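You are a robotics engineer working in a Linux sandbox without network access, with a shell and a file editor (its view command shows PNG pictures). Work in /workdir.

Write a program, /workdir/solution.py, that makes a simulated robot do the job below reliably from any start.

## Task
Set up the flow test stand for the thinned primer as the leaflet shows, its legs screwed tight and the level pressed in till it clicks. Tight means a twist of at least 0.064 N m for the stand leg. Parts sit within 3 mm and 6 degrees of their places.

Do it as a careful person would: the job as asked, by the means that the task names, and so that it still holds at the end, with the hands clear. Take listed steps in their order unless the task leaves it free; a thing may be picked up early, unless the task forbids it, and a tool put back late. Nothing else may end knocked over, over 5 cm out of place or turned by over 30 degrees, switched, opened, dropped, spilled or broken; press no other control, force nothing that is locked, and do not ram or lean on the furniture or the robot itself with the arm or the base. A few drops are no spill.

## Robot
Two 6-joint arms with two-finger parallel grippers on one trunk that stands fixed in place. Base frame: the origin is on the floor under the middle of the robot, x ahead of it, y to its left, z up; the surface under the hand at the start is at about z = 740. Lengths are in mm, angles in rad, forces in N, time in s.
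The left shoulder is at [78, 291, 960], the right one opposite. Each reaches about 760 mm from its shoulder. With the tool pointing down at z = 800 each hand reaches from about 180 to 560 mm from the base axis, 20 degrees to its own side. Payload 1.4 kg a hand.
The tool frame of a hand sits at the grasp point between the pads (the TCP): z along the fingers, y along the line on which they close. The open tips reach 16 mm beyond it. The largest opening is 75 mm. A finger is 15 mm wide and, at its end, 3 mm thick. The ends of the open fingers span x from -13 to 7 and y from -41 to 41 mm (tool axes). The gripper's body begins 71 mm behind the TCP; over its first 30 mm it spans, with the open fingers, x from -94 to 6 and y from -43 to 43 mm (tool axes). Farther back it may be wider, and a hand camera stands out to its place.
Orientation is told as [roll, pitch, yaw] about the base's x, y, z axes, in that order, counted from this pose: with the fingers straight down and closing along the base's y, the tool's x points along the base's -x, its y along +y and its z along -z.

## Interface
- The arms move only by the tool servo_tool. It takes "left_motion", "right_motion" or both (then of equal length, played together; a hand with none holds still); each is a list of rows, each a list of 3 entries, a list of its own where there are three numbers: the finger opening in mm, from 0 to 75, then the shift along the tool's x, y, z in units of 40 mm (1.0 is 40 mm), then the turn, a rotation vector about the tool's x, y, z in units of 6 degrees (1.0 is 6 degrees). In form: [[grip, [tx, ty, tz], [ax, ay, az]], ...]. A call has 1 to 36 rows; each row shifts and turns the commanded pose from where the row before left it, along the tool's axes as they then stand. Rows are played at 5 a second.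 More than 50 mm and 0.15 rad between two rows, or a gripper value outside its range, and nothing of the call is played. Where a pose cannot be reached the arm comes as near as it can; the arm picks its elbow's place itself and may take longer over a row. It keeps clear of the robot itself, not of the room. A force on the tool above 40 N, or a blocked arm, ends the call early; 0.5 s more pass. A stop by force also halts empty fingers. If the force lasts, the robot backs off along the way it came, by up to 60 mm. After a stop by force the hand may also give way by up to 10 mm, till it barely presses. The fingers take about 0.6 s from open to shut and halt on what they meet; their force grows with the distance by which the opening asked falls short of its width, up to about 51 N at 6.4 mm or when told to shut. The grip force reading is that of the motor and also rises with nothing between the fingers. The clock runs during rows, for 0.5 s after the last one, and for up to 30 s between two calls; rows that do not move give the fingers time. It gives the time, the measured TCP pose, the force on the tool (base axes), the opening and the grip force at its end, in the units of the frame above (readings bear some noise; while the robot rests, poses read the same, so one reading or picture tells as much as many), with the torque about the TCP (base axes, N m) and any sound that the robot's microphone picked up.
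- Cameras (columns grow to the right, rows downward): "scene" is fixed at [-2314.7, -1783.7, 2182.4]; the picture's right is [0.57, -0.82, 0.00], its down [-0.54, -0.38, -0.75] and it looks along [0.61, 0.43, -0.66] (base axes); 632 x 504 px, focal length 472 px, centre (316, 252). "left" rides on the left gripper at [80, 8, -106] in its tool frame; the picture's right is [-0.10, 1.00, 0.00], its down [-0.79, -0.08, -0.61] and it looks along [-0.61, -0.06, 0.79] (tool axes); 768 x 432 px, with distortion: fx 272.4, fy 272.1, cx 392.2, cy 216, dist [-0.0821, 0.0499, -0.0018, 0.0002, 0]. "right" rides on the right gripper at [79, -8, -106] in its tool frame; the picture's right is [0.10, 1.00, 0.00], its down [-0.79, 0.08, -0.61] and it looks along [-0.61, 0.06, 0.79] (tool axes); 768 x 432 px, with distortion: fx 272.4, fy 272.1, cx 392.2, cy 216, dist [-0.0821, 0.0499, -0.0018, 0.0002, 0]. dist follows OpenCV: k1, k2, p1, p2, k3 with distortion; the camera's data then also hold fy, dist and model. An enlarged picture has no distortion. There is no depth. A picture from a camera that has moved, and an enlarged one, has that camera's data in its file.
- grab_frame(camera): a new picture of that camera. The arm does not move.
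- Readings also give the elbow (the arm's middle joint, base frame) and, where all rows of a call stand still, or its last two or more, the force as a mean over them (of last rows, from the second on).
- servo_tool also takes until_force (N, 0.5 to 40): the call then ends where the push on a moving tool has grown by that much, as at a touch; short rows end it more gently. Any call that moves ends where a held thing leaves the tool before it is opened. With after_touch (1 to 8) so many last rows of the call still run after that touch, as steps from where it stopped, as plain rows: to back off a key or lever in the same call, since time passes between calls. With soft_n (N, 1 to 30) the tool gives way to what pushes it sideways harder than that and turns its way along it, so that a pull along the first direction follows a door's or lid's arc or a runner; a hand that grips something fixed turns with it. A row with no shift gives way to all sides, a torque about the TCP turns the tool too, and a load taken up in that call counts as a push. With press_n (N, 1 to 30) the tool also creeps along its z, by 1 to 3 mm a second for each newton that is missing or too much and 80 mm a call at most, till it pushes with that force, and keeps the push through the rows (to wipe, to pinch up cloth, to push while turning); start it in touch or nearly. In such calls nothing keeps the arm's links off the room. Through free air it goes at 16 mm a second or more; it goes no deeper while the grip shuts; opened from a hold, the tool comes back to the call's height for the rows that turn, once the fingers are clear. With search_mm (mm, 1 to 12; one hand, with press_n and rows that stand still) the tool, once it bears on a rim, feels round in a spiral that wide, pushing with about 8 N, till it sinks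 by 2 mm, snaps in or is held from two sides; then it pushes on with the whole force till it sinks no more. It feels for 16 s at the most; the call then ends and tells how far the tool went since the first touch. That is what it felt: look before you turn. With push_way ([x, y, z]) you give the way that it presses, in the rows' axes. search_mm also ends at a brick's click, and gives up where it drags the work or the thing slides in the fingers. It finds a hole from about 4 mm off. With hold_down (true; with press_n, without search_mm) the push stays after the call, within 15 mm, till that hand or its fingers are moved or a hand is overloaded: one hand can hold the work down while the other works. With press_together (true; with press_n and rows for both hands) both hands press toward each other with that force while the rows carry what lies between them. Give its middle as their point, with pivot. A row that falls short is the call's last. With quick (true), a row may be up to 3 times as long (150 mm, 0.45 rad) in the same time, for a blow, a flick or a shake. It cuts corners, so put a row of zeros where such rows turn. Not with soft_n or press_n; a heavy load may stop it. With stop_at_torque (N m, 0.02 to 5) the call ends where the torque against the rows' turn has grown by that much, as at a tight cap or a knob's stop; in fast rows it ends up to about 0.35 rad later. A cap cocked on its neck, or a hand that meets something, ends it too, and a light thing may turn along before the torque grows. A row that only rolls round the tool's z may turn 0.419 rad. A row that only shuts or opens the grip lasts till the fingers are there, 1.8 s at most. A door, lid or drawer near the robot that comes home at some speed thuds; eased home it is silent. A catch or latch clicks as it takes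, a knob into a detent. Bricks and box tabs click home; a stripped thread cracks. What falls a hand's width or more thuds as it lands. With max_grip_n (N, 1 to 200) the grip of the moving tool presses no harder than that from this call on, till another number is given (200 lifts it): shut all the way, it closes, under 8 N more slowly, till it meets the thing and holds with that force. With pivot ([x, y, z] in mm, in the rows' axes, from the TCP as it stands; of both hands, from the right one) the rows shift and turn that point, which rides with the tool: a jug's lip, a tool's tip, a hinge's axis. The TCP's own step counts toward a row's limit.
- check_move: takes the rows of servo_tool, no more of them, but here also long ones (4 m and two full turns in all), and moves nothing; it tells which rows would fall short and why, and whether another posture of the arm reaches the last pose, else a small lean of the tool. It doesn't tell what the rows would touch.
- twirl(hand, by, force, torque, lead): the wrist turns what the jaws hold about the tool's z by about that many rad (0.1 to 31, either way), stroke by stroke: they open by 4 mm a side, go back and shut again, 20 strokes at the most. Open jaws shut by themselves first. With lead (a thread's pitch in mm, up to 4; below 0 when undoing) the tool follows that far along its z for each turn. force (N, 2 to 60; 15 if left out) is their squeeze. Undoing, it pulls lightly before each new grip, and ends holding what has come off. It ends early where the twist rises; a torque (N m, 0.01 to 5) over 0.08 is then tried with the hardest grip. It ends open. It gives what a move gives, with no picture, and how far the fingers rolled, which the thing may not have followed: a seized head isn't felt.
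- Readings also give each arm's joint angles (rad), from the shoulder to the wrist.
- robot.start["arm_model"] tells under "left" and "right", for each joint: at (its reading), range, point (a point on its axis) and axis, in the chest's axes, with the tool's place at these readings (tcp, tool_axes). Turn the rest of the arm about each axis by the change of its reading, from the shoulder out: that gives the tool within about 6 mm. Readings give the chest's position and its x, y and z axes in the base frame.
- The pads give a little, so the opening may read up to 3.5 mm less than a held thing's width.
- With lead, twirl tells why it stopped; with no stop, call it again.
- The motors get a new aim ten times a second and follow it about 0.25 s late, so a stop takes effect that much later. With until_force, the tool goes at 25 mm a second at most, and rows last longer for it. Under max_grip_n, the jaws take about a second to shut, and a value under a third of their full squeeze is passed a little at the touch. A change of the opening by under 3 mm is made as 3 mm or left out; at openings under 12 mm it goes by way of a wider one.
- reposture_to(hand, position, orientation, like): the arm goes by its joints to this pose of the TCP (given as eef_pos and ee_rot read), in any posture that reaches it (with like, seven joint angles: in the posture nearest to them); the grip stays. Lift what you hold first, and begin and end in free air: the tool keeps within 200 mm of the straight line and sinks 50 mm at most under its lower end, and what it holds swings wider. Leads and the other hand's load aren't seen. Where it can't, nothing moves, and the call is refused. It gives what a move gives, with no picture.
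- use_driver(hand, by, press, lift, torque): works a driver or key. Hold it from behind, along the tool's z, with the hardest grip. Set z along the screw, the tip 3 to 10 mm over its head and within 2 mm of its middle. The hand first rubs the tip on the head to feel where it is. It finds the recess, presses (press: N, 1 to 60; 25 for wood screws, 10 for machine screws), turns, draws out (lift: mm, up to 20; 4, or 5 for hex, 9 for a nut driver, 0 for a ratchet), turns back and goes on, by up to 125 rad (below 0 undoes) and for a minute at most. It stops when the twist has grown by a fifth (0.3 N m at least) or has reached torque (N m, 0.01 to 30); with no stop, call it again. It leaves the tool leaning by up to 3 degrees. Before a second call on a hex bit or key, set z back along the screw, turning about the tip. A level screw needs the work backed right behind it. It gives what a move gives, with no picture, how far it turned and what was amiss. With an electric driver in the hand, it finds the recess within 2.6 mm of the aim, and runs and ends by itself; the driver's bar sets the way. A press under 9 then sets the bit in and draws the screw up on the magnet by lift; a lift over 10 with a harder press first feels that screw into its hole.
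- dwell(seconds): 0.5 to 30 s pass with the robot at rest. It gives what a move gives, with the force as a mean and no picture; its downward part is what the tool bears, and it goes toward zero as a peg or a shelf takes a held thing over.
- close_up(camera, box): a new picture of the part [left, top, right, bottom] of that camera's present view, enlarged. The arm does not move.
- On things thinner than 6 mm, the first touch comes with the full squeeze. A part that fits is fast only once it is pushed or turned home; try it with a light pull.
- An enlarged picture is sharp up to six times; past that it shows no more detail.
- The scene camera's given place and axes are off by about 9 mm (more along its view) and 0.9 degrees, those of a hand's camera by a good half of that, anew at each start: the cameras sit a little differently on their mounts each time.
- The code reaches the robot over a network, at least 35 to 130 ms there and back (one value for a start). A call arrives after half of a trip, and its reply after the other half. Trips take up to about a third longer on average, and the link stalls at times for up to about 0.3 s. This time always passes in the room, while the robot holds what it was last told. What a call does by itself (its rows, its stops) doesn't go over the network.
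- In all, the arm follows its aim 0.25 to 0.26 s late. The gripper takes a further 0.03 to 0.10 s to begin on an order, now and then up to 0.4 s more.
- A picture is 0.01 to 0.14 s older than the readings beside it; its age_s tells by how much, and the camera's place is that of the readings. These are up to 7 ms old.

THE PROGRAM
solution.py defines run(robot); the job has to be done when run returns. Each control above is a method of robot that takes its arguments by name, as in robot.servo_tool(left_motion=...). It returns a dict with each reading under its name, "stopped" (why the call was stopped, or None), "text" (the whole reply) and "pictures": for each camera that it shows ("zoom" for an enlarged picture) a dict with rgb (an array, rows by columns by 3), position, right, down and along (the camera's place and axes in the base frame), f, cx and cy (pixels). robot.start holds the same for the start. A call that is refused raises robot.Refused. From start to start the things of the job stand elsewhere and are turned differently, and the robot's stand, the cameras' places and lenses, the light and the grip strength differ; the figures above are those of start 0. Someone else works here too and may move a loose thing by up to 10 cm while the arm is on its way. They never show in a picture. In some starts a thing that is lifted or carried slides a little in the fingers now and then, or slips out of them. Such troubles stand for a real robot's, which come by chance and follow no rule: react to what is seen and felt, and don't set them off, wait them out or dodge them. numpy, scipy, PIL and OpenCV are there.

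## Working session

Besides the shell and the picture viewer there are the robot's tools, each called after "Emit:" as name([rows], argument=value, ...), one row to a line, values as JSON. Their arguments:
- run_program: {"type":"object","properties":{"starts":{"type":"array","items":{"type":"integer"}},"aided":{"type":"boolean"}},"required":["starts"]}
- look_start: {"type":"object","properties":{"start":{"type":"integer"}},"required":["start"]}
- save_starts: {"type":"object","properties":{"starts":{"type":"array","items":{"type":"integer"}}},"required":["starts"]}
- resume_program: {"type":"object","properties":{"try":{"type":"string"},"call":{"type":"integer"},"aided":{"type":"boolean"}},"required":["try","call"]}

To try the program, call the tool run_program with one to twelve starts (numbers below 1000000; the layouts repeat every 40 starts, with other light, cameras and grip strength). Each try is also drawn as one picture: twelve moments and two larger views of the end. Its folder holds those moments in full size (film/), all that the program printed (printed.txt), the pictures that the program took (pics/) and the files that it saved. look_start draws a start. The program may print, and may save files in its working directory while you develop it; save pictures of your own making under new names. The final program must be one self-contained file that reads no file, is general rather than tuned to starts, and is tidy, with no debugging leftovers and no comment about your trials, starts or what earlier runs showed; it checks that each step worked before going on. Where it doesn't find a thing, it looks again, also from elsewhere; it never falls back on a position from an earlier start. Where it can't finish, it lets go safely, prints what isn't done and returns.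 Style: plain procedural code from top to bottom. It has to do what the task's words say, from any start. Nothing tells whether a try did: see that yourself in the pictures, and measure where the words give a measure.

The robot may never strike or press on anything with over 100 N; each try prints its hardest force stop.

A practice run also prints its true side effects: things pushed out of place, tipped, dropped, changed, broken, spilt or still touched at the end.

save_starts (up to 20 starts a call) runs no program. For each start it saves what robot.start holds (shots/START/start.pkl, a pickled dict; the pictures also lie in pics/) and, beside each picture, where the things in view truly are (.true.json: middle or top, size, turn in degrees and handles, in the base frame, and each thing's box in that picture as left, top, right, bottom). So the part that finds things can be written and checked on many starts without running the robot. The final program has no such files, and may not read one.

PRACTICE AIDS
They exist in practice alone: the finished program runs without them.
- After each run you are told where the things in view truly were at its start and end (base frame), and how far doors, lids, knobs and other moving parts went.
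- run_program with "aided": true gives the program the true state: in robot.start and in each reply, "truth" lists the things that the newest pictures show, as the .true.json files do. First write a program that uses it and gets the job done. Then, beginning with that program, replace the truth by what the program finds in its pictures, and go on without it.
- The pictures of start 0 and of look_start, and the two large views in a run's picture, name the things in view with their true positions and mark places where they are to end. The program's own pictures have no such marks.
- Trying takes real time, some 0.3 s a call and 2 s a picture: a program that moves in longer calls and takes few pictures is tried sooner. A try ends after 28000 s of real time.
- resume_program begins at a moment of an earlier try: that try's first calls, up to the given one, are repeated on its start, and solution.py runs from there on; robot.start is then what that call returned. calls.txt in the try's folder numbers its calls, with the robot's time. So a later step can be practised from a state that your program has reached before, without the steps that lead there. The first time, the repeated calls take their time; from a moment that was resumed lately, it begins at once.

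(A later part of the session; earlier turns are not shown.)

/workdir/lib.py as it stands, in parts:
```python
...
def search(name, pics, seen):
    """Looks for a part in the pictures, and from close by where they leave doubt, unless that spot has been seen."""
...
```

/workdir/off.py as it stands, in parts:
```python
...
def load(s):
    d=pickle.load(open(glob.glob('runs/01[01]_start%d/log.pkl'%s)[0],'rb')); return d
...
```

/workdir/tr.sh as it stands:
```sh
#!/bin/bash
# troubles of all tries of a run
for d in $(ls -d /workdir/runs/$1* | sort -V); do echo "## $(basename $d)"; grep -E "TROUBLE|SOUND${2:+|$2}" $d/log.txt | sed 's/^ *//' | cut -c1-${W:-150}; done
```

Emit:
run_program(starts=[19,17,16,18,14,15,13,12,5,6,7,9])

```text
start 19: the program ran to its end; ended at 739 s after 395 calls; force stops 0; side effects: none; picture: runs/043_start19/film.png
truly, at the start (base frame, mm): catch beaker middle [429.0, 63.0, 770.0], turned 16.0 degrees; cup ring middle [590.0, 240.0, 763.0], turned -90.0 degrees; flow cup middle [402.0, -45.0, 773.0], turned 64.0 degrees; paint sieve middle [631.0, -298.0, 754.0], turned -20.0 degrees; stopwatch middle [409.0, -307.0, 749.0], turned -65.0 degrees; stand leg middle [430.0, 290.0, 808.0], turned -90.0 degrees; stand leg middle [430.0, 240.0, 808.0], turned -90.0 degrees; stand leg middle [430.0, 190.0, 808.0], turned -90.0 degrees; bubble level middle [703.0, 23.0, 750.0], turned -169.0 degrees; nozzle seal middle [425.0, -410.0, 757.0], turned -90.0 degrees; air cap middle [500.0, -405.0, 767.0], turned -90.0 degrees; valve stem middle [425.0, -480.0, 773.0], turned -90.0 degrees
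truly, at the end (base frame, mm): catch beaker middle [429.0, 63.0, 770.0], turned 16.0 degrees; cup ring middle [590.0, 240.0, 763.0], turned -90.0 degrees; flow cup middle [402.0, -45.0, 773.0], turned 64.0 degrees; paint sieve middle [631.0, -298.0, 754.0], turned -20.0 degrees; stopwatch middle [409.0, -307.0, 749.0], turned -65.0 degrees; stand leg middle [430.0, 290.0, 808.0], turned -90.0 degrees; stand leg middle [430.0, 240.0, 808.0], turned -90.0 degrees; stand leg middle [430.0, 190.0, 808.0], turned -90.0 degrees; bubble level middle [715.0, 22.0, 749.0], turned -170.0 degrees; nozzle seal middle [425.0, -410.0, 757.0], turned -90.0 degrees; valve stem middle [425.0, -480.0, 773.0], turned -90.0 degrees; air cap middle [500.0, -405.0, 767.0], turned -90.0 degrees; air baffle middle [500.0, -475.0, 752.0], turned -90.0 degrees; valve spring middle [425.0, -545.0, 764.0], turned -90.0 degrees; air filter middle [585.0, -425.0, 767.0], turned -90.0 degrees; paint nozzle middle [500.0, -545.0, 767.0], turned -90.0 degrees
Stopped, because no hand can get at the level. Not done: leg 1, leg 2, leg 3, stopwatch, beaker, ring, level, cup, sieve.

start 17: the program ran to its end; ended at 1980 s after 1011 calls; force stops 0; side effects: none; picture: runs/043_start17/film.png
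truly, at the start (base frame, mm): catch beaker middle [427.0, 18.0, 770.0], turned 69.0 degrees; cup ring middle [590.0, 190.0, 763.0], turned -90.0 degrees; flow cup middle [687.0, -1.0, 766.0], turned 143.0 degrees; paint sieve middle [364.0, -313.0, 754.0], turned 128.0 degrees; stopwatch middle [444.0, -117.0, 749.0], turned 96.0 degrees; stand leg middle [430.0, 240.0, 808.0], turned -90.0 degrees; stand leg middle [430.0, 190.0, 808.0], turned -90.0 degrees; stand leg middle [430.0, 140.0, 808.0], turned -90.0 degrees; bubble level middle [527.0, -158.0, 750.0], turned -90.0 degrees; nozzle seal middle [425.0, -460.0, 757.0], turned -90.0 degrees; air cap middle [500.0, -455.0, 767.0], turned -90.0 degrees
truly, at the end (base frame, mm): catch beaker middle [427.0, 18.0, 770.0], turned 69.0 degrees; cup ring middle [590.0, 190.0, 763.0], turned -90.0 degrees; flow cup middle [396.0, 364.0, 766.0], turned -168.0 degrees; paint sieve middle [364.0, -313.0, 754.0], turned 128.0 degrees; stopwatch middle [444.0, -117.0, 749.0], turned 96.0 degrees; stand leg middle [435.0, 233.0, 808.0], turned -91.0 degrees; stand leg middle [430.0, 190.0, 808.0], turned -90.0 degrees; stand leg middle [430.0, 140.0, 808.0], turned -90.0 degrees; bubble level middle [527.0, -158.0, 750.0], turned -90.0 degrees; leaflet middle [856.0, -16.0, 873.0], turned -89.0 degrees; nozzle seal middle [425.0, -460.0, 757.0], turned -90.0 degrees; air cap middle [500.0, -455.0, 767.0], turned -90.0 degrees; valve stem middle [425.0, -530.0, 773.0], turned -90.0 degrees; air baffle middle [500.0, -525.0, 752.0], turned -90.0 degrees; valve spring middle [425.0, -595.0, 764.0], turned -90.0 degrees
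Stopped, because these are not to be seen: leg 3. Not done: leg 1, leg 2, leg 3, stopwatch, beaker, ring, level, cup, sieve.

start 16: the program ran to its end; ended at 1159 s after 682 calls; force stops 0; side effects: none; picture: runs/043_start16/film.png
truly, at the start (base frame, mm): catch beaker middle [479.0, 120.0, 770.0], turned -38.0 degrees; cup ring middle [590.0, 340.0, 763.0], turned -90.0 degrees; flow cup middle [544.0, -31.0, 767.0], turned 105.0 degrees; paint sieve middle [544.0, -199.0, 754.0], turned 166.0 degrees; stopwatch middle [440.0, 15.0, 749.0], turned 3.0 degrees; stand leg middle [430.0, 390.0, 808.0], turned -90.0 degrees; stand leg middle [430.0, 340.0, 808.0], turned -90.0 degrees; stand leg middle [430.0, 290.0, 808.0], turned -90.0 degrees; bubble level middle [366.0, -145.0, 750.0], turned -176.0 degrees; nozzle seal middle [425.0, -310.0, 757.0], turned -90.0 degrees; air cap middle [500.0, -305.0, 767.0], turned -90.0 degrees; valve stem middle [425.0, -380.0, 773.0], turned -90.0 degrees; air baffle middle [500.0, -375.0, 752.0], turned -90.0 degrees; air filter middle [585.0, -325.0, 767.0], turned -90.0 degrees; valve spring middle [425.0, -445.0, 764.0], turned -90.0 degrees; paint nozzle middle [500.0, -445.0, 767.0], turned -90.0 degrees
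truly, at the end (base frame, mm): catch beaker middle [581.0, 150.0, 782.0], turned -82.0 degrees; cup ring middle [581.0, 150.0, 868.0], turned -90.0 degrees; flow cup middle [581.0, 150.0, 853.0], turned 150.0 degrees; paint sieve middle [582.0, 149.0, 888.0], turned -149.0 degrees; stopwatch middle [585.0, 44.0, 761.0], turned -90.0 degrees; stand leg middle [557.0, 199.0, 814.0], turned -120.0 degrees; stand leg middle [557.0, 101.0, 814.0], turned -120.0 degrees; stand leg middle [634.0, 150.0, 814.0], turned -105.0 degrees; bubble level middle [533.0, 150.0, 875.0], turned -146.0 degrees; nozzle seal middle [425.0, -310.0, 757.0], turned -90.0 degrees; valve stem middle [425.0, -380.0, 773.0], turned -90.0 degrees; air cap middle [500.0, -305.0, 767.0], turned -90.0 degrees; valve spring middle [425.0, -445.0, 764.0], turned -90.0 degrees; air baffle middle [500.0, -375.0, 752.0], turned -90.0 degrees; paint nozzle middle [500.0, -445.0, 767.0], turned -90.0 degrees; air filter middle [585.0, -325.0, 767.0], turned -90.0 degrees

start 18: the program ran to its end; ended at 1961 s after 986 calls; force stops 0; side effects: none; picture: runs/043_start18/film.png
truly, at the start (base frame, mm): catch beaker middle [308.0, 205.0, 770.0], turned 7.0 degrees; cup ring middle [490.0, 340.0, 763.0], turned -90.0 degrees; flow cup middle [598.0, 29.0, 766.0], turned -76.0 degrees; paint sieve middle [427.0, -194.0, 754.0], turned 178.0 degrees; stopwatch middle [331.0, 110.0, 749.0], turned 133.0 degrees; stand leg middle [330.0, 390.0, 808.0], turned -90.0 degrees; stand leg middle [330.0, 340.0, 808.0], turned -90.0 degrees; stand leg middle [330.0, 290.0, 808.0], turned -90.0 degrees; bubble level middle [368.0, 203.0, 750.0], turned 33.0 degrees; nozzle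 seal middle [325.0, -310.0, 757.0], turned -90.0 degrees; air cap middle [400.0, -305.0, 767.0], turned -90.0 degrees; valve stem middle [325.0, -380.0, 773.0], turned -90.0 degrees; air filter middle [485.0, -325.0, 767.0], turned -90.0 degrees; air baffle middle [400.0, -375.0, 752.0], turned -90.0 degrees
truly, at the end (base frame, mm): catch beaker middle [308.0, 205.0, 770.0], turned 7.0 degrees; cup ring middle [490.0, 340.0, 763.0], turned -90.0 degrees; flow cup middle [598.0, 29.0, 766.0], turned -76.0 degrees; paint sieve middle [427.0, -194.0, 754.0], turned 178.0 degrees; stopwatch middle [331.0, 110.0, 749.0], turned 133.0 degrees; stand leg middle [330.0, 390.0, 808.0], turned -90.0 degrees; stand leg middle [330.0, 340.0, 808.0], turned -90.0 degrees; stand leg middle [390.0, 258.0, 753.0], turned -122.0 degrees; bubble level middle [368.0, 203.0, 750.0], turned 33.0 degrees; nozzle seal middle [325.0, -310.0, 757.0], turned -90.0 degrees; valve stem middle [325.0, -380.0, 773.0], turned -90.0 degrees; air cap middle [400.0, -305.0, 767.0], turned -90.0 degrees; air baffle middle [400.0, -375.0, 752.0], turned -90.0 degrees; valve spring middle [325.0, -445.0, 764.0], turned -90.0 degrees; air filter middle [485.0, -325.0, 767.0], turned -90.0 degrees; leaflet middle [745.0, 87.0, 873.0], turned -96.0 degrees
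Stopped, because these are not to be seen: leg 1. Not done: leg 1, leg 2, leg 3, stopwatch, beaker, ring, level, cup, sieve.

start 14: the program ran to its end; ended at 1124 s after 643 calls; force stops 0; side effects: none; picture: runs/043_start14/film.png
truly, at the start (base frame, mm): catch beaker middle [330.0, 92.0, 770.0], turned -157.0 degrees; cup ring middle [490.0, 240.0, 763.0], turned -90.0 degrees; flow cup middle [495.0, -290.0, 766.0], turned 179.0 degrees; paint sieve middle [397.0, -310.0, 754.0], turned -29.0 degrees; stopwatch middle [355.0, -74.0, 749.0], turned 83.0 degrees; stand leg middle [330.0, 290.0, 808.0], turned -90.0 degrees; stand leg middle [330.0, 240.0, 808.0], turned -90.0 degrees; stand leg middle [330.0, 190.0, 808.0], turned -90.0 degrees; bubble level middle [602.0, 100.0, 750.0], turned 124.0 degrees; nozzle seal middle [325.0, -410.0, 757.0], turned -90.0 degrees; air cap middle [400.0, -405.0, 767.0], turned -90.0 degrees
truly, at the end (base frame, mm): catch beaker middle [479.0, 49.0, 782.0], turned 128.0 degrees; cup ring middle [480.0, 51.0, 868.0], turned -90.0 degrees; flow cup middle [480.0, 51.0, 853.0], turned -105.0 degrees; paint sieve middle [480.0, 50.0, 888.0], turned 31.0 degrees; stopwatch middle [486.0, -54.0, 761.0], turned -90.0 degrees; stand leg middle [457.0, 99.0, 814.0], turned -120.0 degrees; stand leg middle [457.0, 1.0, 814.0], turned -105.0 degrees; stand leg middle [534.0, 50.0, 814.0], turned -105.0 degrees; bubble level middle [432.0, 51.0, 875.0], turned 154.0 degrees; nozzle seal middle [325.0, -410.0, 757.0], turned -90.0 degrees; air cap middle [400.0, -405.0, 767.0], turned -90.0 degrees; valve stem middle [325.0, -480.0, 773.0], turned -90.0 degrees; air baffle middle [400.0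, -475.0, 752.0], turned -90.0 degrees; air filter middle [485.0, -425.0, 767.0], turned -90.0 degrees; valve spring middle [325.0, -545.0, 764.0], turned -90.0 degrees; paint nozzle middle [400.0, -545.0, 767.0], turned -90.0 degrees

start 15: the program ran to its end; ended at 1023 s after 627 calls; force stops 0; side effects: none; picture: runs/043_start15/film.png
truly, at the start (base frame, mm): catch beaker middle [400.0, 5.0, 770.0], turned 0.0 degrees; cup ring middle [540.0, 190.0, 763.0], turned -90.0 degrees; flow cup middle [359.0, -131.0, 773.0], turned -163.0 degrees; paint sieve middle [469.0, -345.0, 754.0], turned 44.0 degrees; stopwatch middle [373.0, -361.0, 749.0], turned -27.0 degrees; stand leg middle [380.0, 240.0, 808.0], turned -90.0 degrees; stand leg middle [380.0, 190.0, 808.0], turned -90.0 degrees; stand leg middle [380.0, 140.0, 808.0], turned -90.0 degrees; bubble level middle [640.0, -84.0, 750.0], turned 23.0 degrees; nozzle seal middle [375.0, -460.0, 757.0], turned -90.0 degrees; air cap middle [450.0, -455.0, 767.0], turned -90.0 degrees; valve stem middle [375.0, -530.0, 773.0], turned -90.0 degrees; air filter middle [535.0, -475.0, 767.0], turned -90.0 degrees; air baffle middle [450.0, -525.0, 752.0], turned -90.0 degrees; valve spring middle [375.0, -595.0, 764.0], turned -90.0 degrees; paint nozzle middle [450.0, -595.0, 767.0], turned -90.0 degrees
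truly, at the end (base frame, mm): catch beaker middle [529.0, 0.0, 782.0], turned -24.0 degrees; cup ring middle [531.0, 0.0, 868.0], turned -90.0 degrees; flow cup middle [531.0, 0.0, 853.0], turned -163.0 degrees; paint sieve middle [530.0, 0.0, 888.0], turned 89.0 degrees; stopwatch middle [535.0, -106.0, 761.0], turned -89.0 degrees; stand leg middle [507.0, 49.0, 814.0], turned -105.0 degrees; stand leg middle [507.0, -49.0, 814.0], turned -120.0 degrees; stand leg middle [584.0, 0.0, 814.0], turned -120.0 degrees; bubble level middle [483.0, 0.0, 875.0], turned 22.0 degrees; nozzle seal middle [375.0, -460.0, 757.0], turned -90.0 degrees; air cap middle [450.0, -455.0, 767.0], turned -90.0 degrees; valve stem middle [375.0, -530.0, 773.0], turned -90.0 degrees; air baffle middle [450.0, -525.0, 752.0], turned -90.0 degrees; air filter middle [535.0, -475.0, 767.0], turned -90.0 degrees; valve spring middle [375.0, -595.0, 764.0], turned -90.0 degrees

start 13: the program ran to its end; ended at 1077 s after 617 calls; force stops 0; side effects: none; picture: runs/043_start13/film.png
truly, at the start (base frame, mm): catch beaker middle [347.0, 371.0, 770.0], turned -156.0 degrees; cup ring middle [540.0, 240.0, 763.0], turned -90.0 degrees; flow cup middle [392.0, -54.0, 773.0], turned 77.0 degrees; paint sieve middle [425.0, -259.0, 754.0], turned -56.0 degrees; stopwatch middle [622.0, -289.0, 749.0], turned -52.0 degrees; stand leg middle [380.0, 290.0, 808.0], turned -90.0 degrees; stand leg middle [380.0, 240.0, 808.0], turned -90.0 degrees; stand leg middle [380.0, 190.0, 808.0], turned -90.0 degrees; valve stem middle [375.0, -480.0, 773.0], turned -90.0 degrees; nozzle seal middle [375.0, -410.0, 757.0], turned -90.0 degrees; valve spring middle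 [375.0, -545.0, 764.0], turned -90.0 degrees; air cap middle [450.0, -405.0, 767.0], turned -90.0 degrees; air baffle middle [450.0, -475.0, 752.0], turned -90.0 degrees; paint nozzle middle [450.0, -545.0, 767.0], turned -90.0 degrees; air filter middle [535.0, -425.0, 767.0], turned -90.0 degrees; ring nut middle [535.0, -520.0, 760.0], turned -90.0 degrees
truly, at the end (base frame, mm): catch beaker middle [530.0, 50.0, 782.0], turned 113.0 degrees; cup ring middle [531.0, 50.0, 868.0], turned -90.0 degrees; flow cup middle [531.0, 50.0, 853.0], turned 91.0 degrees; paint sieve middle [531.0, 51.0, 888.0], turned -26.0 degrees; stopwatch middle [535.0, -56.0, 761.0], turned -89.0 degrees; stand leg middle [507.0, 99.0, 814.0], turned -120.0 degrees; stand leg middle [507.0, 1.0, 814.0], turned -105.0 degrees; stand leg middle [584.0, 50.0, 814.0], turned -105.0 degrees; bubble level middle [483.0, 50.0, 875.0], turned 131.0 degrees; nozzle seal middle [375.0, -410.0, 757.0], turned -90.0 degrees; air cap middle [450.0, -405.0, 767.0], turned -90.0 degrees; valve stem middle [375.0, -480.0, 773.0], turned -90.0 degrees; air baffle middle [450.0, -475.0, 752.0], turned -90.0 degrees; air filter middle [535.0, -425.0, 767.0], turned -90.0 degrees; valve spring middle [375.0, -545.0, 764.0], turned -90.0 degrees; paint nozzle middle [450.0, -545.0, 767.0], turned -90.0 degrees

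start 12: the program ran to its end; ended at 2600 s after 1291 calls; force stops 0; side effects: none; picture: runs/043_start12/film.png
truly, at the start (base frame, mm): catch beaker middle [418.0, 49.0, 770.0], turned 51.0 degrees; cup ring middle [540.0, 190.0, 763.0], turned -90.0 degrees; flow cup middle [598.0, -177.0, 773.0], turned 12.0 degrees; paint sieve middle [452.0, -180.0, 757.0], turned 79.0 degrees; stopwatch middle [352.0, -142.0, 749.0], turned 166.0 degrees; stand leg middle [380.0, 240.0, 808.0], turned -90.0 degrees; stand leg middle [380.0, 190.0, 808.0], turned -90.0 degrees; stand leg middle [380.0, 140.0, 808.0], turned -90.0 degrees; bubble level middle [437.0, -340.0, 750.0], turned -177.0 degrees; nozzle seal middle [375.0, -460.0, 757.0], turned -90.0 degrees; air cap middle [450.0, -455.0, 767.0], turned -90.0 degrees; valve stem middle [375.0, -530.0, 773.0], turned -90.0 degrees; air filter middle [535.0, -475.0, 767.0], turned -90.0 degrees; air baffle middle [450.0, -525.0, 752.0], turned -90.0 degrees; valve spring middle [375.0, -595.0, 764.0], turned -90.0 degrees
truly, at the end (base frame, mm): catch beaker middle [529.0, 0.0, 782.0], turned 24.0 degrees; cup ring middle [530.0, 1.0, 868.0], turned -90.0 degrees; flow cup middle [598.0, -177.0, 773.0], turned 12.0 degrees; paint sieve middle [452.0, -180.0, 757.0], turned 79.0 degrees; stopwatch middle [535.0, -105.0, 761.0], turned -89.0 degrees; stand leg middle [507.0, 49.0, 814.0], turned -105.0 degrees; stand leg middle [507.0, -49.0, 814.0], turned -120.0 degrees; stand leg middle [584.0, 0.0, 814.0], turned -105.0 degrees; bubble level middle [486.0, 0.0, 879.0], turned 176.0 degrees; nozzle seal middle [375.0, -460.0, 757.0], turned -90.0 degrees; air cap middle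 [450.0, -455.0, 767.0], turned -90.0 degrees; valve stem middle [375.0, -530.0, 773.0], turned -90.0 degrees; air filter middle [535.0, -475.0, 767.0], turned -90.0 degrees; air baffle middle [450.0, -525.0, 752.0], turned -90.0 degrees; valve spring middle [375.0, -595.0, 764.0], turned -90.0 degrees; paint nozzle middle [450.0, -595.0, 767.0], turned -90.0 degrees
Stopped, because these are not to be seen: level. Not done: level, cup, sieve.

start 5: the program ran to its end; ended at 2238 s after 1103 calls; force stops 0; side effects: none; picture: runs/043_start5/film.png
truly, at the start (base frame, mm): catch beaker middle [252.0, 152.0, 770.0], turned -111.0 degrees; cup ring middle [490.0, 240.0, 763.0], turned -90.0 degrees; flow cup middle [343.0, 68.0, 773.0], turned 62.0 degrees; paint sieve middle [363.0, -300.0, 754.0], turned 9.0 degrees; stopwatch middle [290.0, -82.0, 749.0], turned 8.0 degrees; stand leg middle [330.0, 290.0, 808.0], turned -90.0 degrees; stand leg middle [330.0, 240.0, 808.0], turned -90.0 degrees; stand leg middle [330.0, 190.0, 808.0], turned -90.0 degrees; nozzle seal middle [325.0, -410.0, 757.0], turned -90.0 degrees; air cap middle [400.0, -405.0, 767.0], turned -90.0 degrees; air filter middle [485.0, -425.0, 767.0], turned -90.0 degrees; valve stem middle [325.0, -480.0, 773.0], turned -90.0 degrees; leaflet middle [692.0, -63.0, 873.0], turned -92.0 degrees; air baffle middle [400.0, -475.0, 752.0], turned -90.0 degrees
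truly, at the end (base frame, mm): catch beaker middle [252.0, 152.0, 770.0], turned -111.0 degrees; cup ring middle [490.0, 240.0, 763.0], turned -90.0 degrees; flow cup middle [343.0, 68.0, 773.0], turned 62.0 degrees; paint sieve middle [363.0, -300.0, 754.0], turned 9.0 degrees; stopwatch middle [286.0, -82.0, 749.0], turned 14.0 degrees; stand leg middle [330.0, 290.0, 808.0], turned -90.0 degrees; stand leg middle [335.0, 2.0, 749.0], turned 146.0 degrees; stand leg middle [534.0, 50.0, 814.0], turned -90.0 degrees; leaflet middle [692.0, -63.0, 873.0], turned -92.0 degrees; air cap middle [400.0, -405.0, 767.0], turned -90.0 degrees; nozzle seal middle [325.0, -410.0, 757.0], turned -90.0 degrees; air filter middle [485.0, -425.0, 767.0], turned -90.0 degrees; air baffle middle [400.0, -475.0, 752.0], turned -90.0 degrees; filter cover middle [560.0, -450.0, 756.0], turned -90.0 degrees; valve stem middle [325.0, -480.0, 773.0], turned -90.0 degrees; ring nut middle [485.0, -520.0, 760.0], turned -90.0 degrees
Stopped, because these are not to be seen: leg 2. Not done: leg 2, leg 3, stopwatch, beaker, ring, level, cup, sieve.

start 6: the program ran to its end; ended at 959 s after 552 calls; force stops 0; side effects: none; picture: runs/043_start6/film.png
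truly, at the start (base frame, mm): catch beaker middle [372.0, 80.0, 770.0], turned -56.0 degrees; cup ring middle [490.0, 290.0, 763.0], turned -90.0 degrees; flow cup middle [287.0, -194.0, 773.0], turned 108.0 degrees; paint sieve middle [447.0, -246.0, 754.0], turned 63.0 degrees; stopwatch middle [283.0, 13.0, 749.0], turned -6.0 degrees; stand leg middle [330.0, 340.0, 808.0], turned -90.0 degrees; stand leg middle [330.0, 290.0, 808.0], turned -90.0 degrees; stand leg middle [330.0, 240.0, 808.0], turned -90.0 degrees; bubble level middle [346.0, 201.0, 750.0], turned 73.0 degrees; nozzle seal middle [325.0, -360.0, 757.0], turned -90.0 degrees; air cap middle [400.0, -355.0, 767.0], turned -90.0 degrees; valve stem middle [325.0, -430.0, 773.0], turned -90.0 degrees; air filter middle [485.0, -375.0, 767.0], turned -90.0 degrees; air baffle middle [400.0, -425.0, 752.0], turned -90.0 degrees
truly, at the end (base frame, mm): catch beaker middle [480.0, 100.0, 782.0], turned 36.0 degrees; cup ring middle [481.0, 100.0, 868.0], turned -90.0 degrees; flow cup middle [481.0, 101.0, 853.0], turned 168.0 degrees; paint sieve middle [480.0, 101.0, 888.0], turned 93.0 degrees; stopwatch middle [484.0, -5.0, 761.0], turned -90.0 degrees; stand leg middle [457.0, 149.0, 814.0], turned -120.0 degrees; stand leg middle [457.0, 51.0, 814.0], turned -120.0 degrees; stand leg middle [534.0, 100.0, 814.0], turned -90.0 degrees; bubble level middle [433.0, 100.0, 875.0], turned -18.0 degrees; nozzle seal middle [325.0, -360.0, 757.0], turned -90.0 degrees; air cap middle [400.0, -355.0, 767.0], turned -90.0 degrees; valve stem middle [325.0, -430.0, 773.0], turned -90.0 degrees; air baffle middle [400.0, -425.0, 752.0], turned -90.0 degrees; valve spring middle [325.0, -495.0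, 764.0], turned -90.0 degrees; air filter middle [485.0, -375.0, 767.0], turned -90.0 degrees; paint nozzle middle [400.0, -495.0, 767.0], turned -90.0 degrees

start 7: the program ran to its end; ended at 1027 s after 608 calls; force stops 0; side effects: none; picture: runs/043_start7/film.png
truly, at the start (base frame, mm): catch beaker middle [402.0, -8.0, 770.0], turned 85.0 degrees; cup ring middle [540.0, 190.0, 763.0], turned -90.0 degrees; flow cup middle [550.0, -349.0, 773.0], turned 52.0 degrees; paint sieve middle [414.0, -304.0, 757.0], turned 140.0 degrees; stopwatch middle [402.0, -97.0, 749.0], turned -95.0 degrees; stand leg middle [380.0, 240.0, 808.0], turned -90.0 degrees; stand leg middle [380.0, 190.0, 808.0], turned -90.0 degrees; stand leg middle [380.0, 140.0, 808.0], turned -90.0 degrees; bubble level middle [321.0, -109.0, 750.0], turned 41.0 degrees; nozzle seal middle [375.0, -460.0, 757.0], turned -90.0 degrees; air cap middle [450.0, -455.0, 767.0], turned -90.0 degrees; valve stem middle [375.0, -530.0, 773.0], turned -90.0 degrees; air filter middle [535.0, -475.0, 767.0], turned -90.0 degrees; air baffle middle [450.0, -525.0, 752.0], turned -90.0 degrees; valve spring middle [375.0, -595.0, 764.0], turned -90.0 degrees; paint nozzle middle [450.0, -595.0, 767.0], turned -90.0 degrees
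truly, at the end (base frame, mm): catch beaker middle [531.0, -1.0, 782.0], turned 56.0 degrees; cup ring middle [531.0, 0.0, 868.0], turned -90.0 degrees; flow cup middle [530.0, 0.0, 853.0], turned 97.0 degrees; paint sieve middle [530.0, 0.0, 888.0], turned -145.0 degrees; stopwatch middle [536.0, -105.0, 761.0], turned -90.0 degrees; stand leg middle [507.0, 49.0, 814.0], turned -105.0 degrees; stand leg middle [507.0, -49.0, 814.0], turned -120.0 degrees; stand leg middle [584.0, 0.0, 814.0], turned -90.0 degrees; bubble level middle [483.0, 0.0, 875.0], turned 70.0 degrees; nozzle seal middle [375.0, -460.0, 757.0], turned -90.0 degrees; air cap middle [450.0, -455.0, 767.0], turned -90.0 degrees; valve stem middle [375.0, -530.0, 773.0], turned -90.0 degrees; air baffle middle [450.0, -525.0, 752.0], turned -90.0 degrees; air filter middle [535.0, -475.0, 767.0], turned -90.0 degrees; valve spring middle [375.0, -595.0, 764.0], turned -90.0 degrees

start 9: the program ran to its end; ended at 1187 s after 703 calls; force stops 0; side effects: none; picture: runs/043_start9/film.png
truly, at the start (base frame, mm): catch beaker middle [274.0, -9.0, 770.0], turned 46.0 degrees; cup ring middle [490.0, 340.0, 763.0], turned -90.0 degrees; flow cup middle [619.0, -106.0, 773.0], turned 146.0 degrees; paint sieve middle [366.0, -18.0, 754.0], turned -74.0 degrees; stopwatch middle [389.0, -192.0, 749.0], turned 95.0 degrees; stand leg middle [330.0, 390.0, 808.0], turned -90.0 degrees; stand leg middle [330.0, 340.0, 808.0], turned -90.0 degrees; stand leg middle [330.0, 290.0, 808.0], turned -90.0 degrees; bubble level middle [375.0, 153.0, 750.0], turned -174.0 degrees; valve stem middle [325.0, -380.0, 773.0], turned -90.0 degrees; valve spring middle [325.0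, -445.0, 764.0], turned -90.0 degrees; paint nozzle middle [400.0, -445.0, 767.0], turned -90.0 degrees; nozzle seal middle [325.0, -310.0, 757.0], turned -90.0 degrees; air baffle middle [400.0, -375.0, 752.0], turned -90.0 degrees; air cap middle [400.0, -305.0, 767.0], turned -90.0 degrees; ring nut middle [485.0, -420.0, 760.0], turned -90.0 degrees
truly, at the end (base frame, mm): catch beaker middle [480.0, 150.0, 782.0], turned 105.0 degrees; cup ring middle [481.0, 151.0, 868.0], turned -90.0 degrees; flow cup middle [481.0, 151.0, 853.0], turned 161.0 degrees; paint sieve middle [481.0, 150.0, 888.0], turned -44.0 degrees; stopwatch middle [485.0, 45.0, 761.0], turned -90.0 degrees; stand leg middle [457.0, 199.0, 814.0], turned -120.0 degrees; stand leg middle [457.0, 101.0, 814.0], turned -120.0 degrees; stand leg middle [534.0, 150.0, 814.0], turned -105.0 degrees; bubble level middle [433.0, 151.0, 875.0], turned -4.0 degrees; nozzle seal middle [325.0, -310.0, 757.0], turned -90.0 degrees; valve stem middle [325.0, -380.0, 773.0], turned -90.0 degrees; air cap middle [400.0, -305.0, 767.0], turned -90.0 degrees; valve spring middle [325.0, -445.0, 764.0], turned -90.0 degrees; air baffle middle [400.0, -375.0, 752.0], turned -90.0 degrees; air filter middle [485.0, -325.0, 767.0], turned -90.0 degrees; paint nozzle middle [400.0, -445.0, 767.0], turned -90.0 degrees
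```

```bash
cd /workdir; ./tr.sh 043 | grep -v "SOUND  *snap"; for s in 17 18 5; do W=180 ./lg 043_start$s | awk 'NR>13' | head -42; done
```

```text
## 043_start5
TROUBLE in travel the left arm was stopped: stopped in row 12 (left hand): the held thing left the tool; the commanded pose is now the measured one c1
TROUBLE in find_all these are not to be seen: leg 2 c393 t772 
TROUBLE in find_all these are not to be seen: leg 2 c624 t1234 
TROUBLE in find_all these are not to be seen: leg 2 c866 t1743 
TROUBLE in find_all these are not to be seen: leg 2 c1103 t2237 
## 043_start6
## 043_start7
## 043_start9
TROUBLE in take the fingers missed the level c446 t814 
TROUBLE in inspect the level is not where it should be c502 t910 
## 043_start12
TROUBLE in inspect the level is not where it should be c450 t848 
TROUBLE in inspect the level is not where it should be c513 t952 
TROUBLE in inspect the level is not where it should be c584 t1091 
TROUBLE in find_all these are not to be seen: level c823 t1579 
TROUBLE in find_all these are not to be seen: level c1059 t2089 
TROUBLE in find_all these are not to be seen: level c1291 t2599 
## 043_start13
## 043_start14
TROUBLE in inspect the level is not where it should be c451 t843 
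## 043_start15
## 043_start16
## 043_start17
TROUBLE in inspect the cup is not where it should be c127 t181 
TROUBLE in find_all these are not to be seen: leg 3 c360 t664 
TROUBLE in find_all these are not to be seen: leg 3 c575 t1089 
TROUBLE in find_all these are not to be seen: leg 3 c793 t1527 
TROUBLE in find_all these are not to be seen: leg 3 c1011 t1979 
## 043_start18
TROUBLE in take the left arm was stopped: stopped in row 6 (left hand): the held thing left the tool; the commanded pose is now the measured one c43 t
TROUBLE in find_all these are not to be seen: leg 1 c284 t550 
TROUBLE in find_all these are not to be seen: leg 1 c520 t1023 
TROUBLE in find_all these are not to be seen: leg 1 c748 t1470 
TROUBLE in find_all these are not to be seen: leg 1 c986 t1960 
## 043_start19
TROUBLE in set_grip the left arm was stopped: stopped in row 2 (left hand): the held thing left the tool; the commanded pose is now the measured one c
TROUBLE in fetch no hand can get at the level c83 t185 
TROUBLE in fetch no hand can get at the level c107 t226 
TROUBLE in fetch no hand can get at the level c131 t268 
TROUBLE in fetch no hand can get at the level c155 t309 
TROUBLE in fetch no hand can get at the level c179 t351 
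TROUBLE in fetch no hand can get at the level c203 t393 
TROUBLE in fetch no hand can get at the level c227 t435 
TROUBLE in fetch no hand can get at the level c251 t478 
TROUBLE in fetch no hand can get at the level c275 t521 
TROUBLE in fetch no hand can get at the level c299 t564 
TROUBLE in fetch no hand can get at the level c323 t607 
TROUBLE in fetch no hand can get at the level c347 t651 
TROUBLE in fetch no hand can get at the level c371 t695 
TROUBLE in fetch no hand can get at the level c395 t739 
placed: []
== checkpoint found c30 t33
 fetch cup c30 t33
  take cup right 58 p46 h-13 grip at [ 1. -0. 64.] VIA c32 t68
   inspect cup [0.55 0.51] (131.3 1.6 3.8 t48 h-173) moved [ 0.7 -0.2 -0. 0. -0.1 -0.2] pic 2
  took F [-1.1 0. -1.2] M [ 0. -0.01 -0.01] lean [ 4. -21. -12. -7. 2. -1.] gap 57.2 30N
  lay_down right c49 t94
    put (-173.7 398.3 21.8 t82 h-57) p81 h58 c49 t94
    held cup 0.52 moved [-0.4 0.1 0.7 -0.4 -0.2 0. ] (-172.7 397.1 39.8 t81 h-59) pic 3
    held cup 0.47 moved [-1. 0.7 0.4 -0.5 -0.8 -0. ] (-173.2 399.7 28.9 t83 h-55) pic 4
    sink 5.86 in 6 [ 0.7 0.8 5.9 1.2 -0.4 -0.1] F [ 0.1 -0.9 2.4] M [ 0.1 -0.09 -0.02] lean [ 3. 21. 34. 46. -2. -7.] gap 57.2 30N
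    held cup 0.49 moved [-0.1 0. -0. -0. -0.1 -0. ] (-174.4 399.5 28.0 t82 h-56) pic 5
    sink 3.60 in 6 [-0.1 0.7 3.6 1.1 -0.4 0.3] F [-1.2 0.4 4.7] M [ 0.16 -0.05 0.05] lean [ -7. 31. 4. 47. -22. -7.] gap 57.2 30N
    sink 2.71 in 9 [ 0.4 0.8 2.7 0.5 -0.3 -0. ] F [-0.1 0.8 5.8] M [ 0.01 -0.04 0.06] lean [ 6. 32. 5. 34. -11. -6.] gap 57.2 30N
    sink 1.70 in 6 [ 0.5 0.1 1.7 -0.1 -0. -0.2] F [-0.8 -2.2 5.8] M [-0.05 -0.03 -0.02] lean [ 5. 36. -15. -6. 10. 2.] gap 57.2 30N
   poor fit cup 0.08 (-175.4 396.2 26.9 t80 h-62) pic 6
  TROUBLE in inspect the cup is not where it should be c127 t181 
free_hands c127 t181
 back_out right [-26. -9. 46. 0. -6. -0.] [29.63]
find_all c130 t187
 gone: leg 3
 gone: cup
  peer [-145. 232. 69.] c154 t232
  peer [ 314. -218. 9.] c164 t271
  peer [-53. 23. 8.] c165 t276
  peer [-190. 348. 12.] c174 t290
 search leg 3 None 26s
 search cup (-180.5 395.0 23.7 t82 h-105) 5s
  peer [-238. -288. 12.] c205 t342
  peer [-238. -372. 12.] c215 t378
  peer [-82. -96. 12.] c224 t394
  peer [-10. 108. 12.] c233 t411
 search leg 3 None 28s
  peer [-145. 233. 69.] c264 t456
  peer [ -58. -180. 12.] c274 t497
  peer [-238. 288. 12.] c283 t514
  peer [-82. 432. 12.] c292 t532
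 search leg 3 None 31s
  peer [-238. 72. 12.] c323 t575
  peer [182. 168. 12.] c333 t616
  peer [-142. -108. 28.] c342 t631
  peer [-106. 12. 72.] c351 t649
placed: []
== checkpoint found c30 t35
  take leg 1 left 18 p20 h0 grip at [ -3. 0. 109.] final c32 t63
   inspect leg 1 [0.52 0.51] (-149.9 140.0 5.9 t0 h-0) moved [ 0.1 -0.2 0. -0. -0. -0. ] pic 2
  TROUBLE in take the left arm was stopped: stopped in row 6 (left hand): the held thing left the tool; the commanded pose is now the measured one c43 t80 
free_hands c43 t80
 back_out left [ 4. -5. 6. 2. 0. 1.] [27.11]
find_all c46 t84
 gone: leg 1
  peer [172. -75. 13.] c68 t113
  peer [-53. 23. 8.] c78 t149
  peer [-150. 140. 68.] c87 t164
  peer [-82. 84. 12.] c96 t181
 search leg 1 None 28s
  peer [ 122. -156. 12.] c127 t227
  peer [ -58. -312. 12.] c138 t271
  peer [-22. 120. 12.] c148 t291
  peer [-94. 0. 72.] c157 t305
 search leg 1 None 31s
  peer [182. 0. 12.] c188 t351
  peer [194. 96. 12.] c198 t388
  peer [-142. 0. 12.] c207 t402
  peer [ 2. -168. 12.] c216 t419
 search leg 1 None 28s
  peer [-58. -36. 28.] c247 t468
  peer [122. -60. 48.] c257 t509
  peer [-238. 48. 12.] c266 t524
  peer [ 338. -420. 48.] c275 t538
 search leg 1 None 31s
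TROUBLE in find_all these are not to be seen: leg 1 c284 t550 
free_hands c284 t550
find_all c284 t550
  peer [173. -75. 12.] c306 t582
  peer [-150. 140. 68.] c316 t621
  peer [-82. 84. 12.] c325 t639
  peer [ 122. -156. 12.] c334 t653
 search leg 1 None 32s
  peer [-52. 23. 8.] c366 t705
  peer [ -58. -312. 12.] c376 t745
  peer [-106. 12. 72.] c386 t765
  peer [-34. 144. 12.] c395 t780
 search leg 1 None 33s
placed: []
== checkpoint found c30 t34
  take leg 1 left 18 p29 h-30 grip at [ -4. 3. 108.] final c32 t60
   inspect leg 1 [0.57 0.53] (-149.4 139.6 5.9 t0 h0) moved [ 0.9 -0.9 -0. -0. -0.1 0. ] pic 2
  took F [-0.4 0. -1.4] M [-0.02 -0.01 -0.01] lean [ -0. -9. -16. 9. 3. -3.] gap 16.9 27N
   put (54.0 0.0 15.0 t0 h0) p29 h-29 c47 t82
   held leg 1 0.51 moved [-1. -1. 2.7 0.4 0.9 -0.2] (55.3 0.6 46.8 t2 h-0) pic 3
   held leg 1 0.51 moved [-0. 0. 0.4 -0. 0.3 0. ] (54.1 0.2 29.3 t0 h0) pic 4
   sink -1.04 in 5 [ 3.3 -2.7 -1. -0.5 -0.2 -0.1] F [ 0.9 -0.6 2.1] M [-0.01 0. -0.02] lean [-2. 13. 6. 16. 8. -0.] gap 16.9 27N
  inspect leg 1 [0.53 0.56] (54.6 0.0 14.4 t1 h0) moved [ 0.6 0. 0.9 0.3 0.4 -0. ] pic 5
== checkpoint leg 1 c74 t110
== checkpoint leg 1 c74 t110
 twists [ 0.03 -0.01 0.02 0.07 0.02 0.02 0. 0.15 0.16] c136 t249
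== checkpoint leg 2 c136 t249
  take leg 2 left 18 p19 h-14 grip at [ -3. 1. 109.] final c137 t253
   inspect leg 2 [0.55 0.53] (-150.0 189.8 5.9 t0 h-0) moved [ 0.4 -0.8 -0. -0. -0.1 -0. ] pic 6
  took F [ 0.5 0.5 -1.8] M [-0.02 -0.02 -0.03] lean [ 6. -11. -12. 5. 1. 0.] gap 16.9 27N
   put (-22.8 -48.9 15.0 t0 h-30) p19 h-45 c151 t274
   TROUBLE in travel the left arm was stopped: stopped in row 12 (left hand): the held thing left the tool; the commanded pose is now the measured one c152 t278 
free_hands c152 t278
find_all c152 t278
 gone: leg 2
  peer [55. 0. 74.] c174 t306
  peer [-52. 24. 7.] c185 t349
  peer [-140. -51. 11.] c194 t366
  peer [-150. 140. 68.] c203 t382
 search leg 2 None 32s
  peer [-166. -108. 12.] c235 t431
  peer [122. 36. 12.] c245 t473
  peer [ 110. -216. 12.] c255 t492
  peer [-118. -312. 12.] c264 t507
 search leg 2 None 32s
  peer [ 122. -120. 12.] c295 t555
  peer [-238. -120. 12.] c305 t596
  peer [ 26. 108. 12.] c315 t615
  peer [-142. 48. 12.] c325 t635
 search leg 2 None 33s
  peer [122. -36. 12.] c354 t679
  peer [-70. -48. 12.] c365 t721
  peer [-34. 84. 12.] c374 t739
  peer [ 38. -168. 12.] c384 t757
 search leg 2 None 30s
```

```bash
cd /workdir; python3 - <<'EOF'
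import glob,re
for f in sorted(glob.glob('runs/0[34]*_start*/log.txt')):
    for l in open(f):
        m=re.search(r'held (.*?) (\d\.\d+) moved \[(.*?)\]',l)
        if m:
            v=[float(x) for x in m.group(3).split()]
            if (v[0]**2+v[1]**2+v[2]**2)**.5>3.8 or max(map(abs,v[3:]))>5: print(f[5:-8],m.group(1),m.group(2),v)
        if 'left the tool' in l: print(f[5:-8],l.strip()[:70],l.strip()[-12:])
EOF
grep -h -B1 -A3 "left the tool" runs/043_start5/calls.txt | cut -c1-300 | head -20; sed -n 152,153p runs/043_start5/calls.txt | cut -c1-400
```

```text
035_start0 TROUBLE in travel the right arm was stopped: stopped in row 18 (right  e c713 t1141
035_start0 stopwatch 0.43 [-2.4, 1.9, 3.1, -0.5, -0.6, -0.2]
035_start5 leg 3 0.37 [3.6, 1.2, -1.1, -0.6, 1.5, 0.2]
035_start5 leg 3 0.57 [4.4, 0.5, 6.9, -0.2, 1.1, 0.1]
035_start5 leg 3 0.51 [-3.9, -0.6, 2.9, -0.1, -0.1, 0.1]
037_start5 leg 2 0.47 [-0.5, 0.0, 4.6, -0.0, 0.6, -0.0]
038_start0 TROUBLE in travel the right arm was stopped: stopped in row 6 (right h ne c331 t647
038_start0 TROUBLE in take the right arm was stopped: stopped in row 6 (right han ne c368 t707
038_start0 TROUBLE in travel the right arm was stopped: stopped in row 10 (right  ne c544 t932
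038_start5 TROUBLE in take the left arm was stopped: stopped in row 7 (left hand)  one c45 t80
038_start5 leg 2 0.46 [4.8, 0.2, 13.9, -0.1, 0.8, 0.0]
038_start9 TROUBLE in travel the left arm was stopped: stopped in row 6 (left han ne c204 t407
039_start2 stopwatch 0.52 [-2.3, 0.0, -1.3, 0.0, -6.4, -0.1]
039_start6 stopwatch 0.39 [1.4, 0.0, -2.8, -0.1, 9.4, 0.4]
039_start6 stopwatch 0.55 [16.4, 0.2, 13.0, -0.0, 4.7, 0.0]
039_start6 stopwatch 0.23 [5.9, -1.6, 9.0, 0.2, -6.0, -0.1]
039_start6 stopwatch 0.30 [11.6, -1.5, 17.3, 0.5, -4.3, -0.1]
039_start7 stopwatch 0.41 [5.1, 0.2, -7.0, -0.6, 10.1, 0.1]
039_start7 stopwatch 0.64 [8.5, 0.8, 7.6, -0.6, 1.9, 0.9]
039_start7 stopwatch 0.77 [11.8, -0.3, -0.7, 0.5, 14.7, -1.0]
040_start0 TROUBLE in take the right arm was stopped: stopped in row 6 (right han  one c45 t71
041_start0 TROUBLE in travel the left arm was stopped: stopped in row 12 (left ha  one c46 t80
041_start11 leg 3 0.56 [4.4, -0.6, -2.0, 0.3, 2.4, -0.1]
041_start2 level 0.45 [-2.8, -0.1, 3.0, -0.1, -0.2, 0.1]
041_start8 TROUBLE in take the right arm was stopped: stopped in row 5 (right han e c593 t1036
043_start12 level 0.55 [10.5, 0.1, 2.3, -0.0, -0.6, -0.1]
043_start14 level 0.53 [-3.2, -0.3, 2.9, -0.7, 3.7, -0.4]
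043_start18 TROUBLE in take the left arm was stopped: stopped in row 6 (left hand)  one c43 t80
043_start19 TROUBLE in set_grip the left arm was stopped: stopped in row 2 (left h  one c46 t91
043_start5 TROUBLE in travel the left arm was stopped: stopped in row 12 (left ha ne c152 t278
043_start9 stopwatch 0.57 [5.7, -0.8, 11.1, 2.9, 6.7, -1.2]
043_start9 level 0.53 [-0.5, -0.3, 5.8, 0.2, -1.9, 0.1]
152 278.0 s servo_tool
153 279.1 s servo_tool
```

```bash
cd /workdir; cat sheet.py; cat rf.py | head -30; python3 - <<'EOF'
import pickle,glob
for s in (5,17,18):
    print(s,[(i,pickle.load(open(f,'rb'))[0]) for i,f in enumerate(sorted(glob.glob('runs/043_start%d/shown*.pkl'%s))[:17])])
EOF
```

```text
import sys,glob,cv2,numpy as np
# sheet.py rundir [indices or a-b] 
d=sorted(glob.glob('/workdir/runs/'+sys.argv[1]+'*'))[-1]; fs=sorted(glob.glob(d+'/o*.jpg'))
idx=[]
for a in sys.argv[2:]:
    idx+=list(range(int(a.split(':')[0]),int(a.split(':')[1]))) if ':' in a else [int(a)]
if idx: fs=[fs[i] for i in idx if i<len(fs)]
cols=2 if len(fs)<=6 else 3; w=768 if cols==2 else 560
ims=[cv2.resize(cv2.imread(f),(w,w*9//16),interpolation=cv2.INTER_AREA) for f in fs]
while len(ims)%cols: ims.append(ims[0]*0)
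cv2.imwrite('/workdir/v/a.png',np.vstack([np.hstack(ims[i:i+cols]) for i in range(0,len(ims),cols)])); print(d,len(fs))
# refit shown pictures offline:  rf.py run name idx...
from off import *
def load_shown(run,i):
    d=sorted(glob.glob('runs/'+run+'*'))[-1]
    tag,pic,Ts,lens=pickle.load(open(d+'/shown%03d.pkl'%i,'rb'))
    THINGS.clear(); fresh()
    for n,T in Ts.items():
        if n.split()[0] in PARTS: THINGS[n]=dict(PARTS[n.split()[0]],T=T)
    ARMS[pic['hand']]=dict(lens=lens)
    pic['tones']=cv2.GaussianBlur(np.sqrt(pic["rgb"].astype(np.float32) + 4), (0, 0), 0.8)
    return pic
if __name__=='__main__':
    ims=[]; n=sys.argv[2]
    for i in map(int,sys.argv[3:]):
        pic=load_shown(sys.argv[1],i); T0=THINGS[n]['T']
        T,q=fit_part(THINGS[n],[pic],spread(2,0.02),scenery(n)); THINGS[n]['T']=T
        tl=pic['cam']@inv(ARMS[pic['hand']]['lens'])
        print(i,'%.2f'%q,T[:3,3],np.degrees(tilt(T)).round(1),'in tool',(inv(tl)@T)[:3,3])
        ims.append(overlay(pic,[THINGS[n]]))
    save(ims)
5 [(0, 'survey'), (1, 'survey'), (2, 'leg 1'), (3, 'held leg 1'), (4, 'held leg 1'), (5, 'leg 1'), (6, 'leg 2'), (7, 'peer'), (8, 'peer'), (9, 'peer'), (10, 'peer'), (11, 'peer'), (12, 'peer'), (13, 'peer'), (14, 'peer'), (15, 'peer'), (16, 'peer')]
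17 [(0, 'survey'), (1, 'survey'), (2, 'cup'), (3, 'held cup'), (4, 'held cup'), (5, 'held cup'), (6, 'poor cup'), (7, 'peer'), (8, 'peer'), (9, 'peer'), (10, 'peer'), (11, 'peer'), (12, 'peer'), (13, 'peer'), (14, 'peer'), (15, 'peer'), (16, 'peer')]
18 [(0, 'survey'), (1, 'survey'), (2, 'leg 1'), (3, 'peer'), (4, 'peer'), (5, 'peer'), (6, 'peer'), (7, 'peer'), (8, 'peer'), (9, 'peer'), (10, 'peer'), (11, 'peer'), (12, 'peer'), (13, 'peer'), (14, 'peer'), (15, 'peer'), (16, 'peer')]
```

```bash
cd /workdir; python3 - <<'EOF'
import cv2,numpy as np
fs=['043_start5/o011','043_start5/o012','043_start17/o007','043_start17/o008','043_start18/o009','043_start18/o010']
ims=[cv2.imread('runs/%s.jpg'%f) for f in fs]
cv2.imwrite('v/a.png',np.vstack([np.hstack(ims[i:i+2]) for i in (0,2,4)]))
EOF
```

```text
(no output)
```

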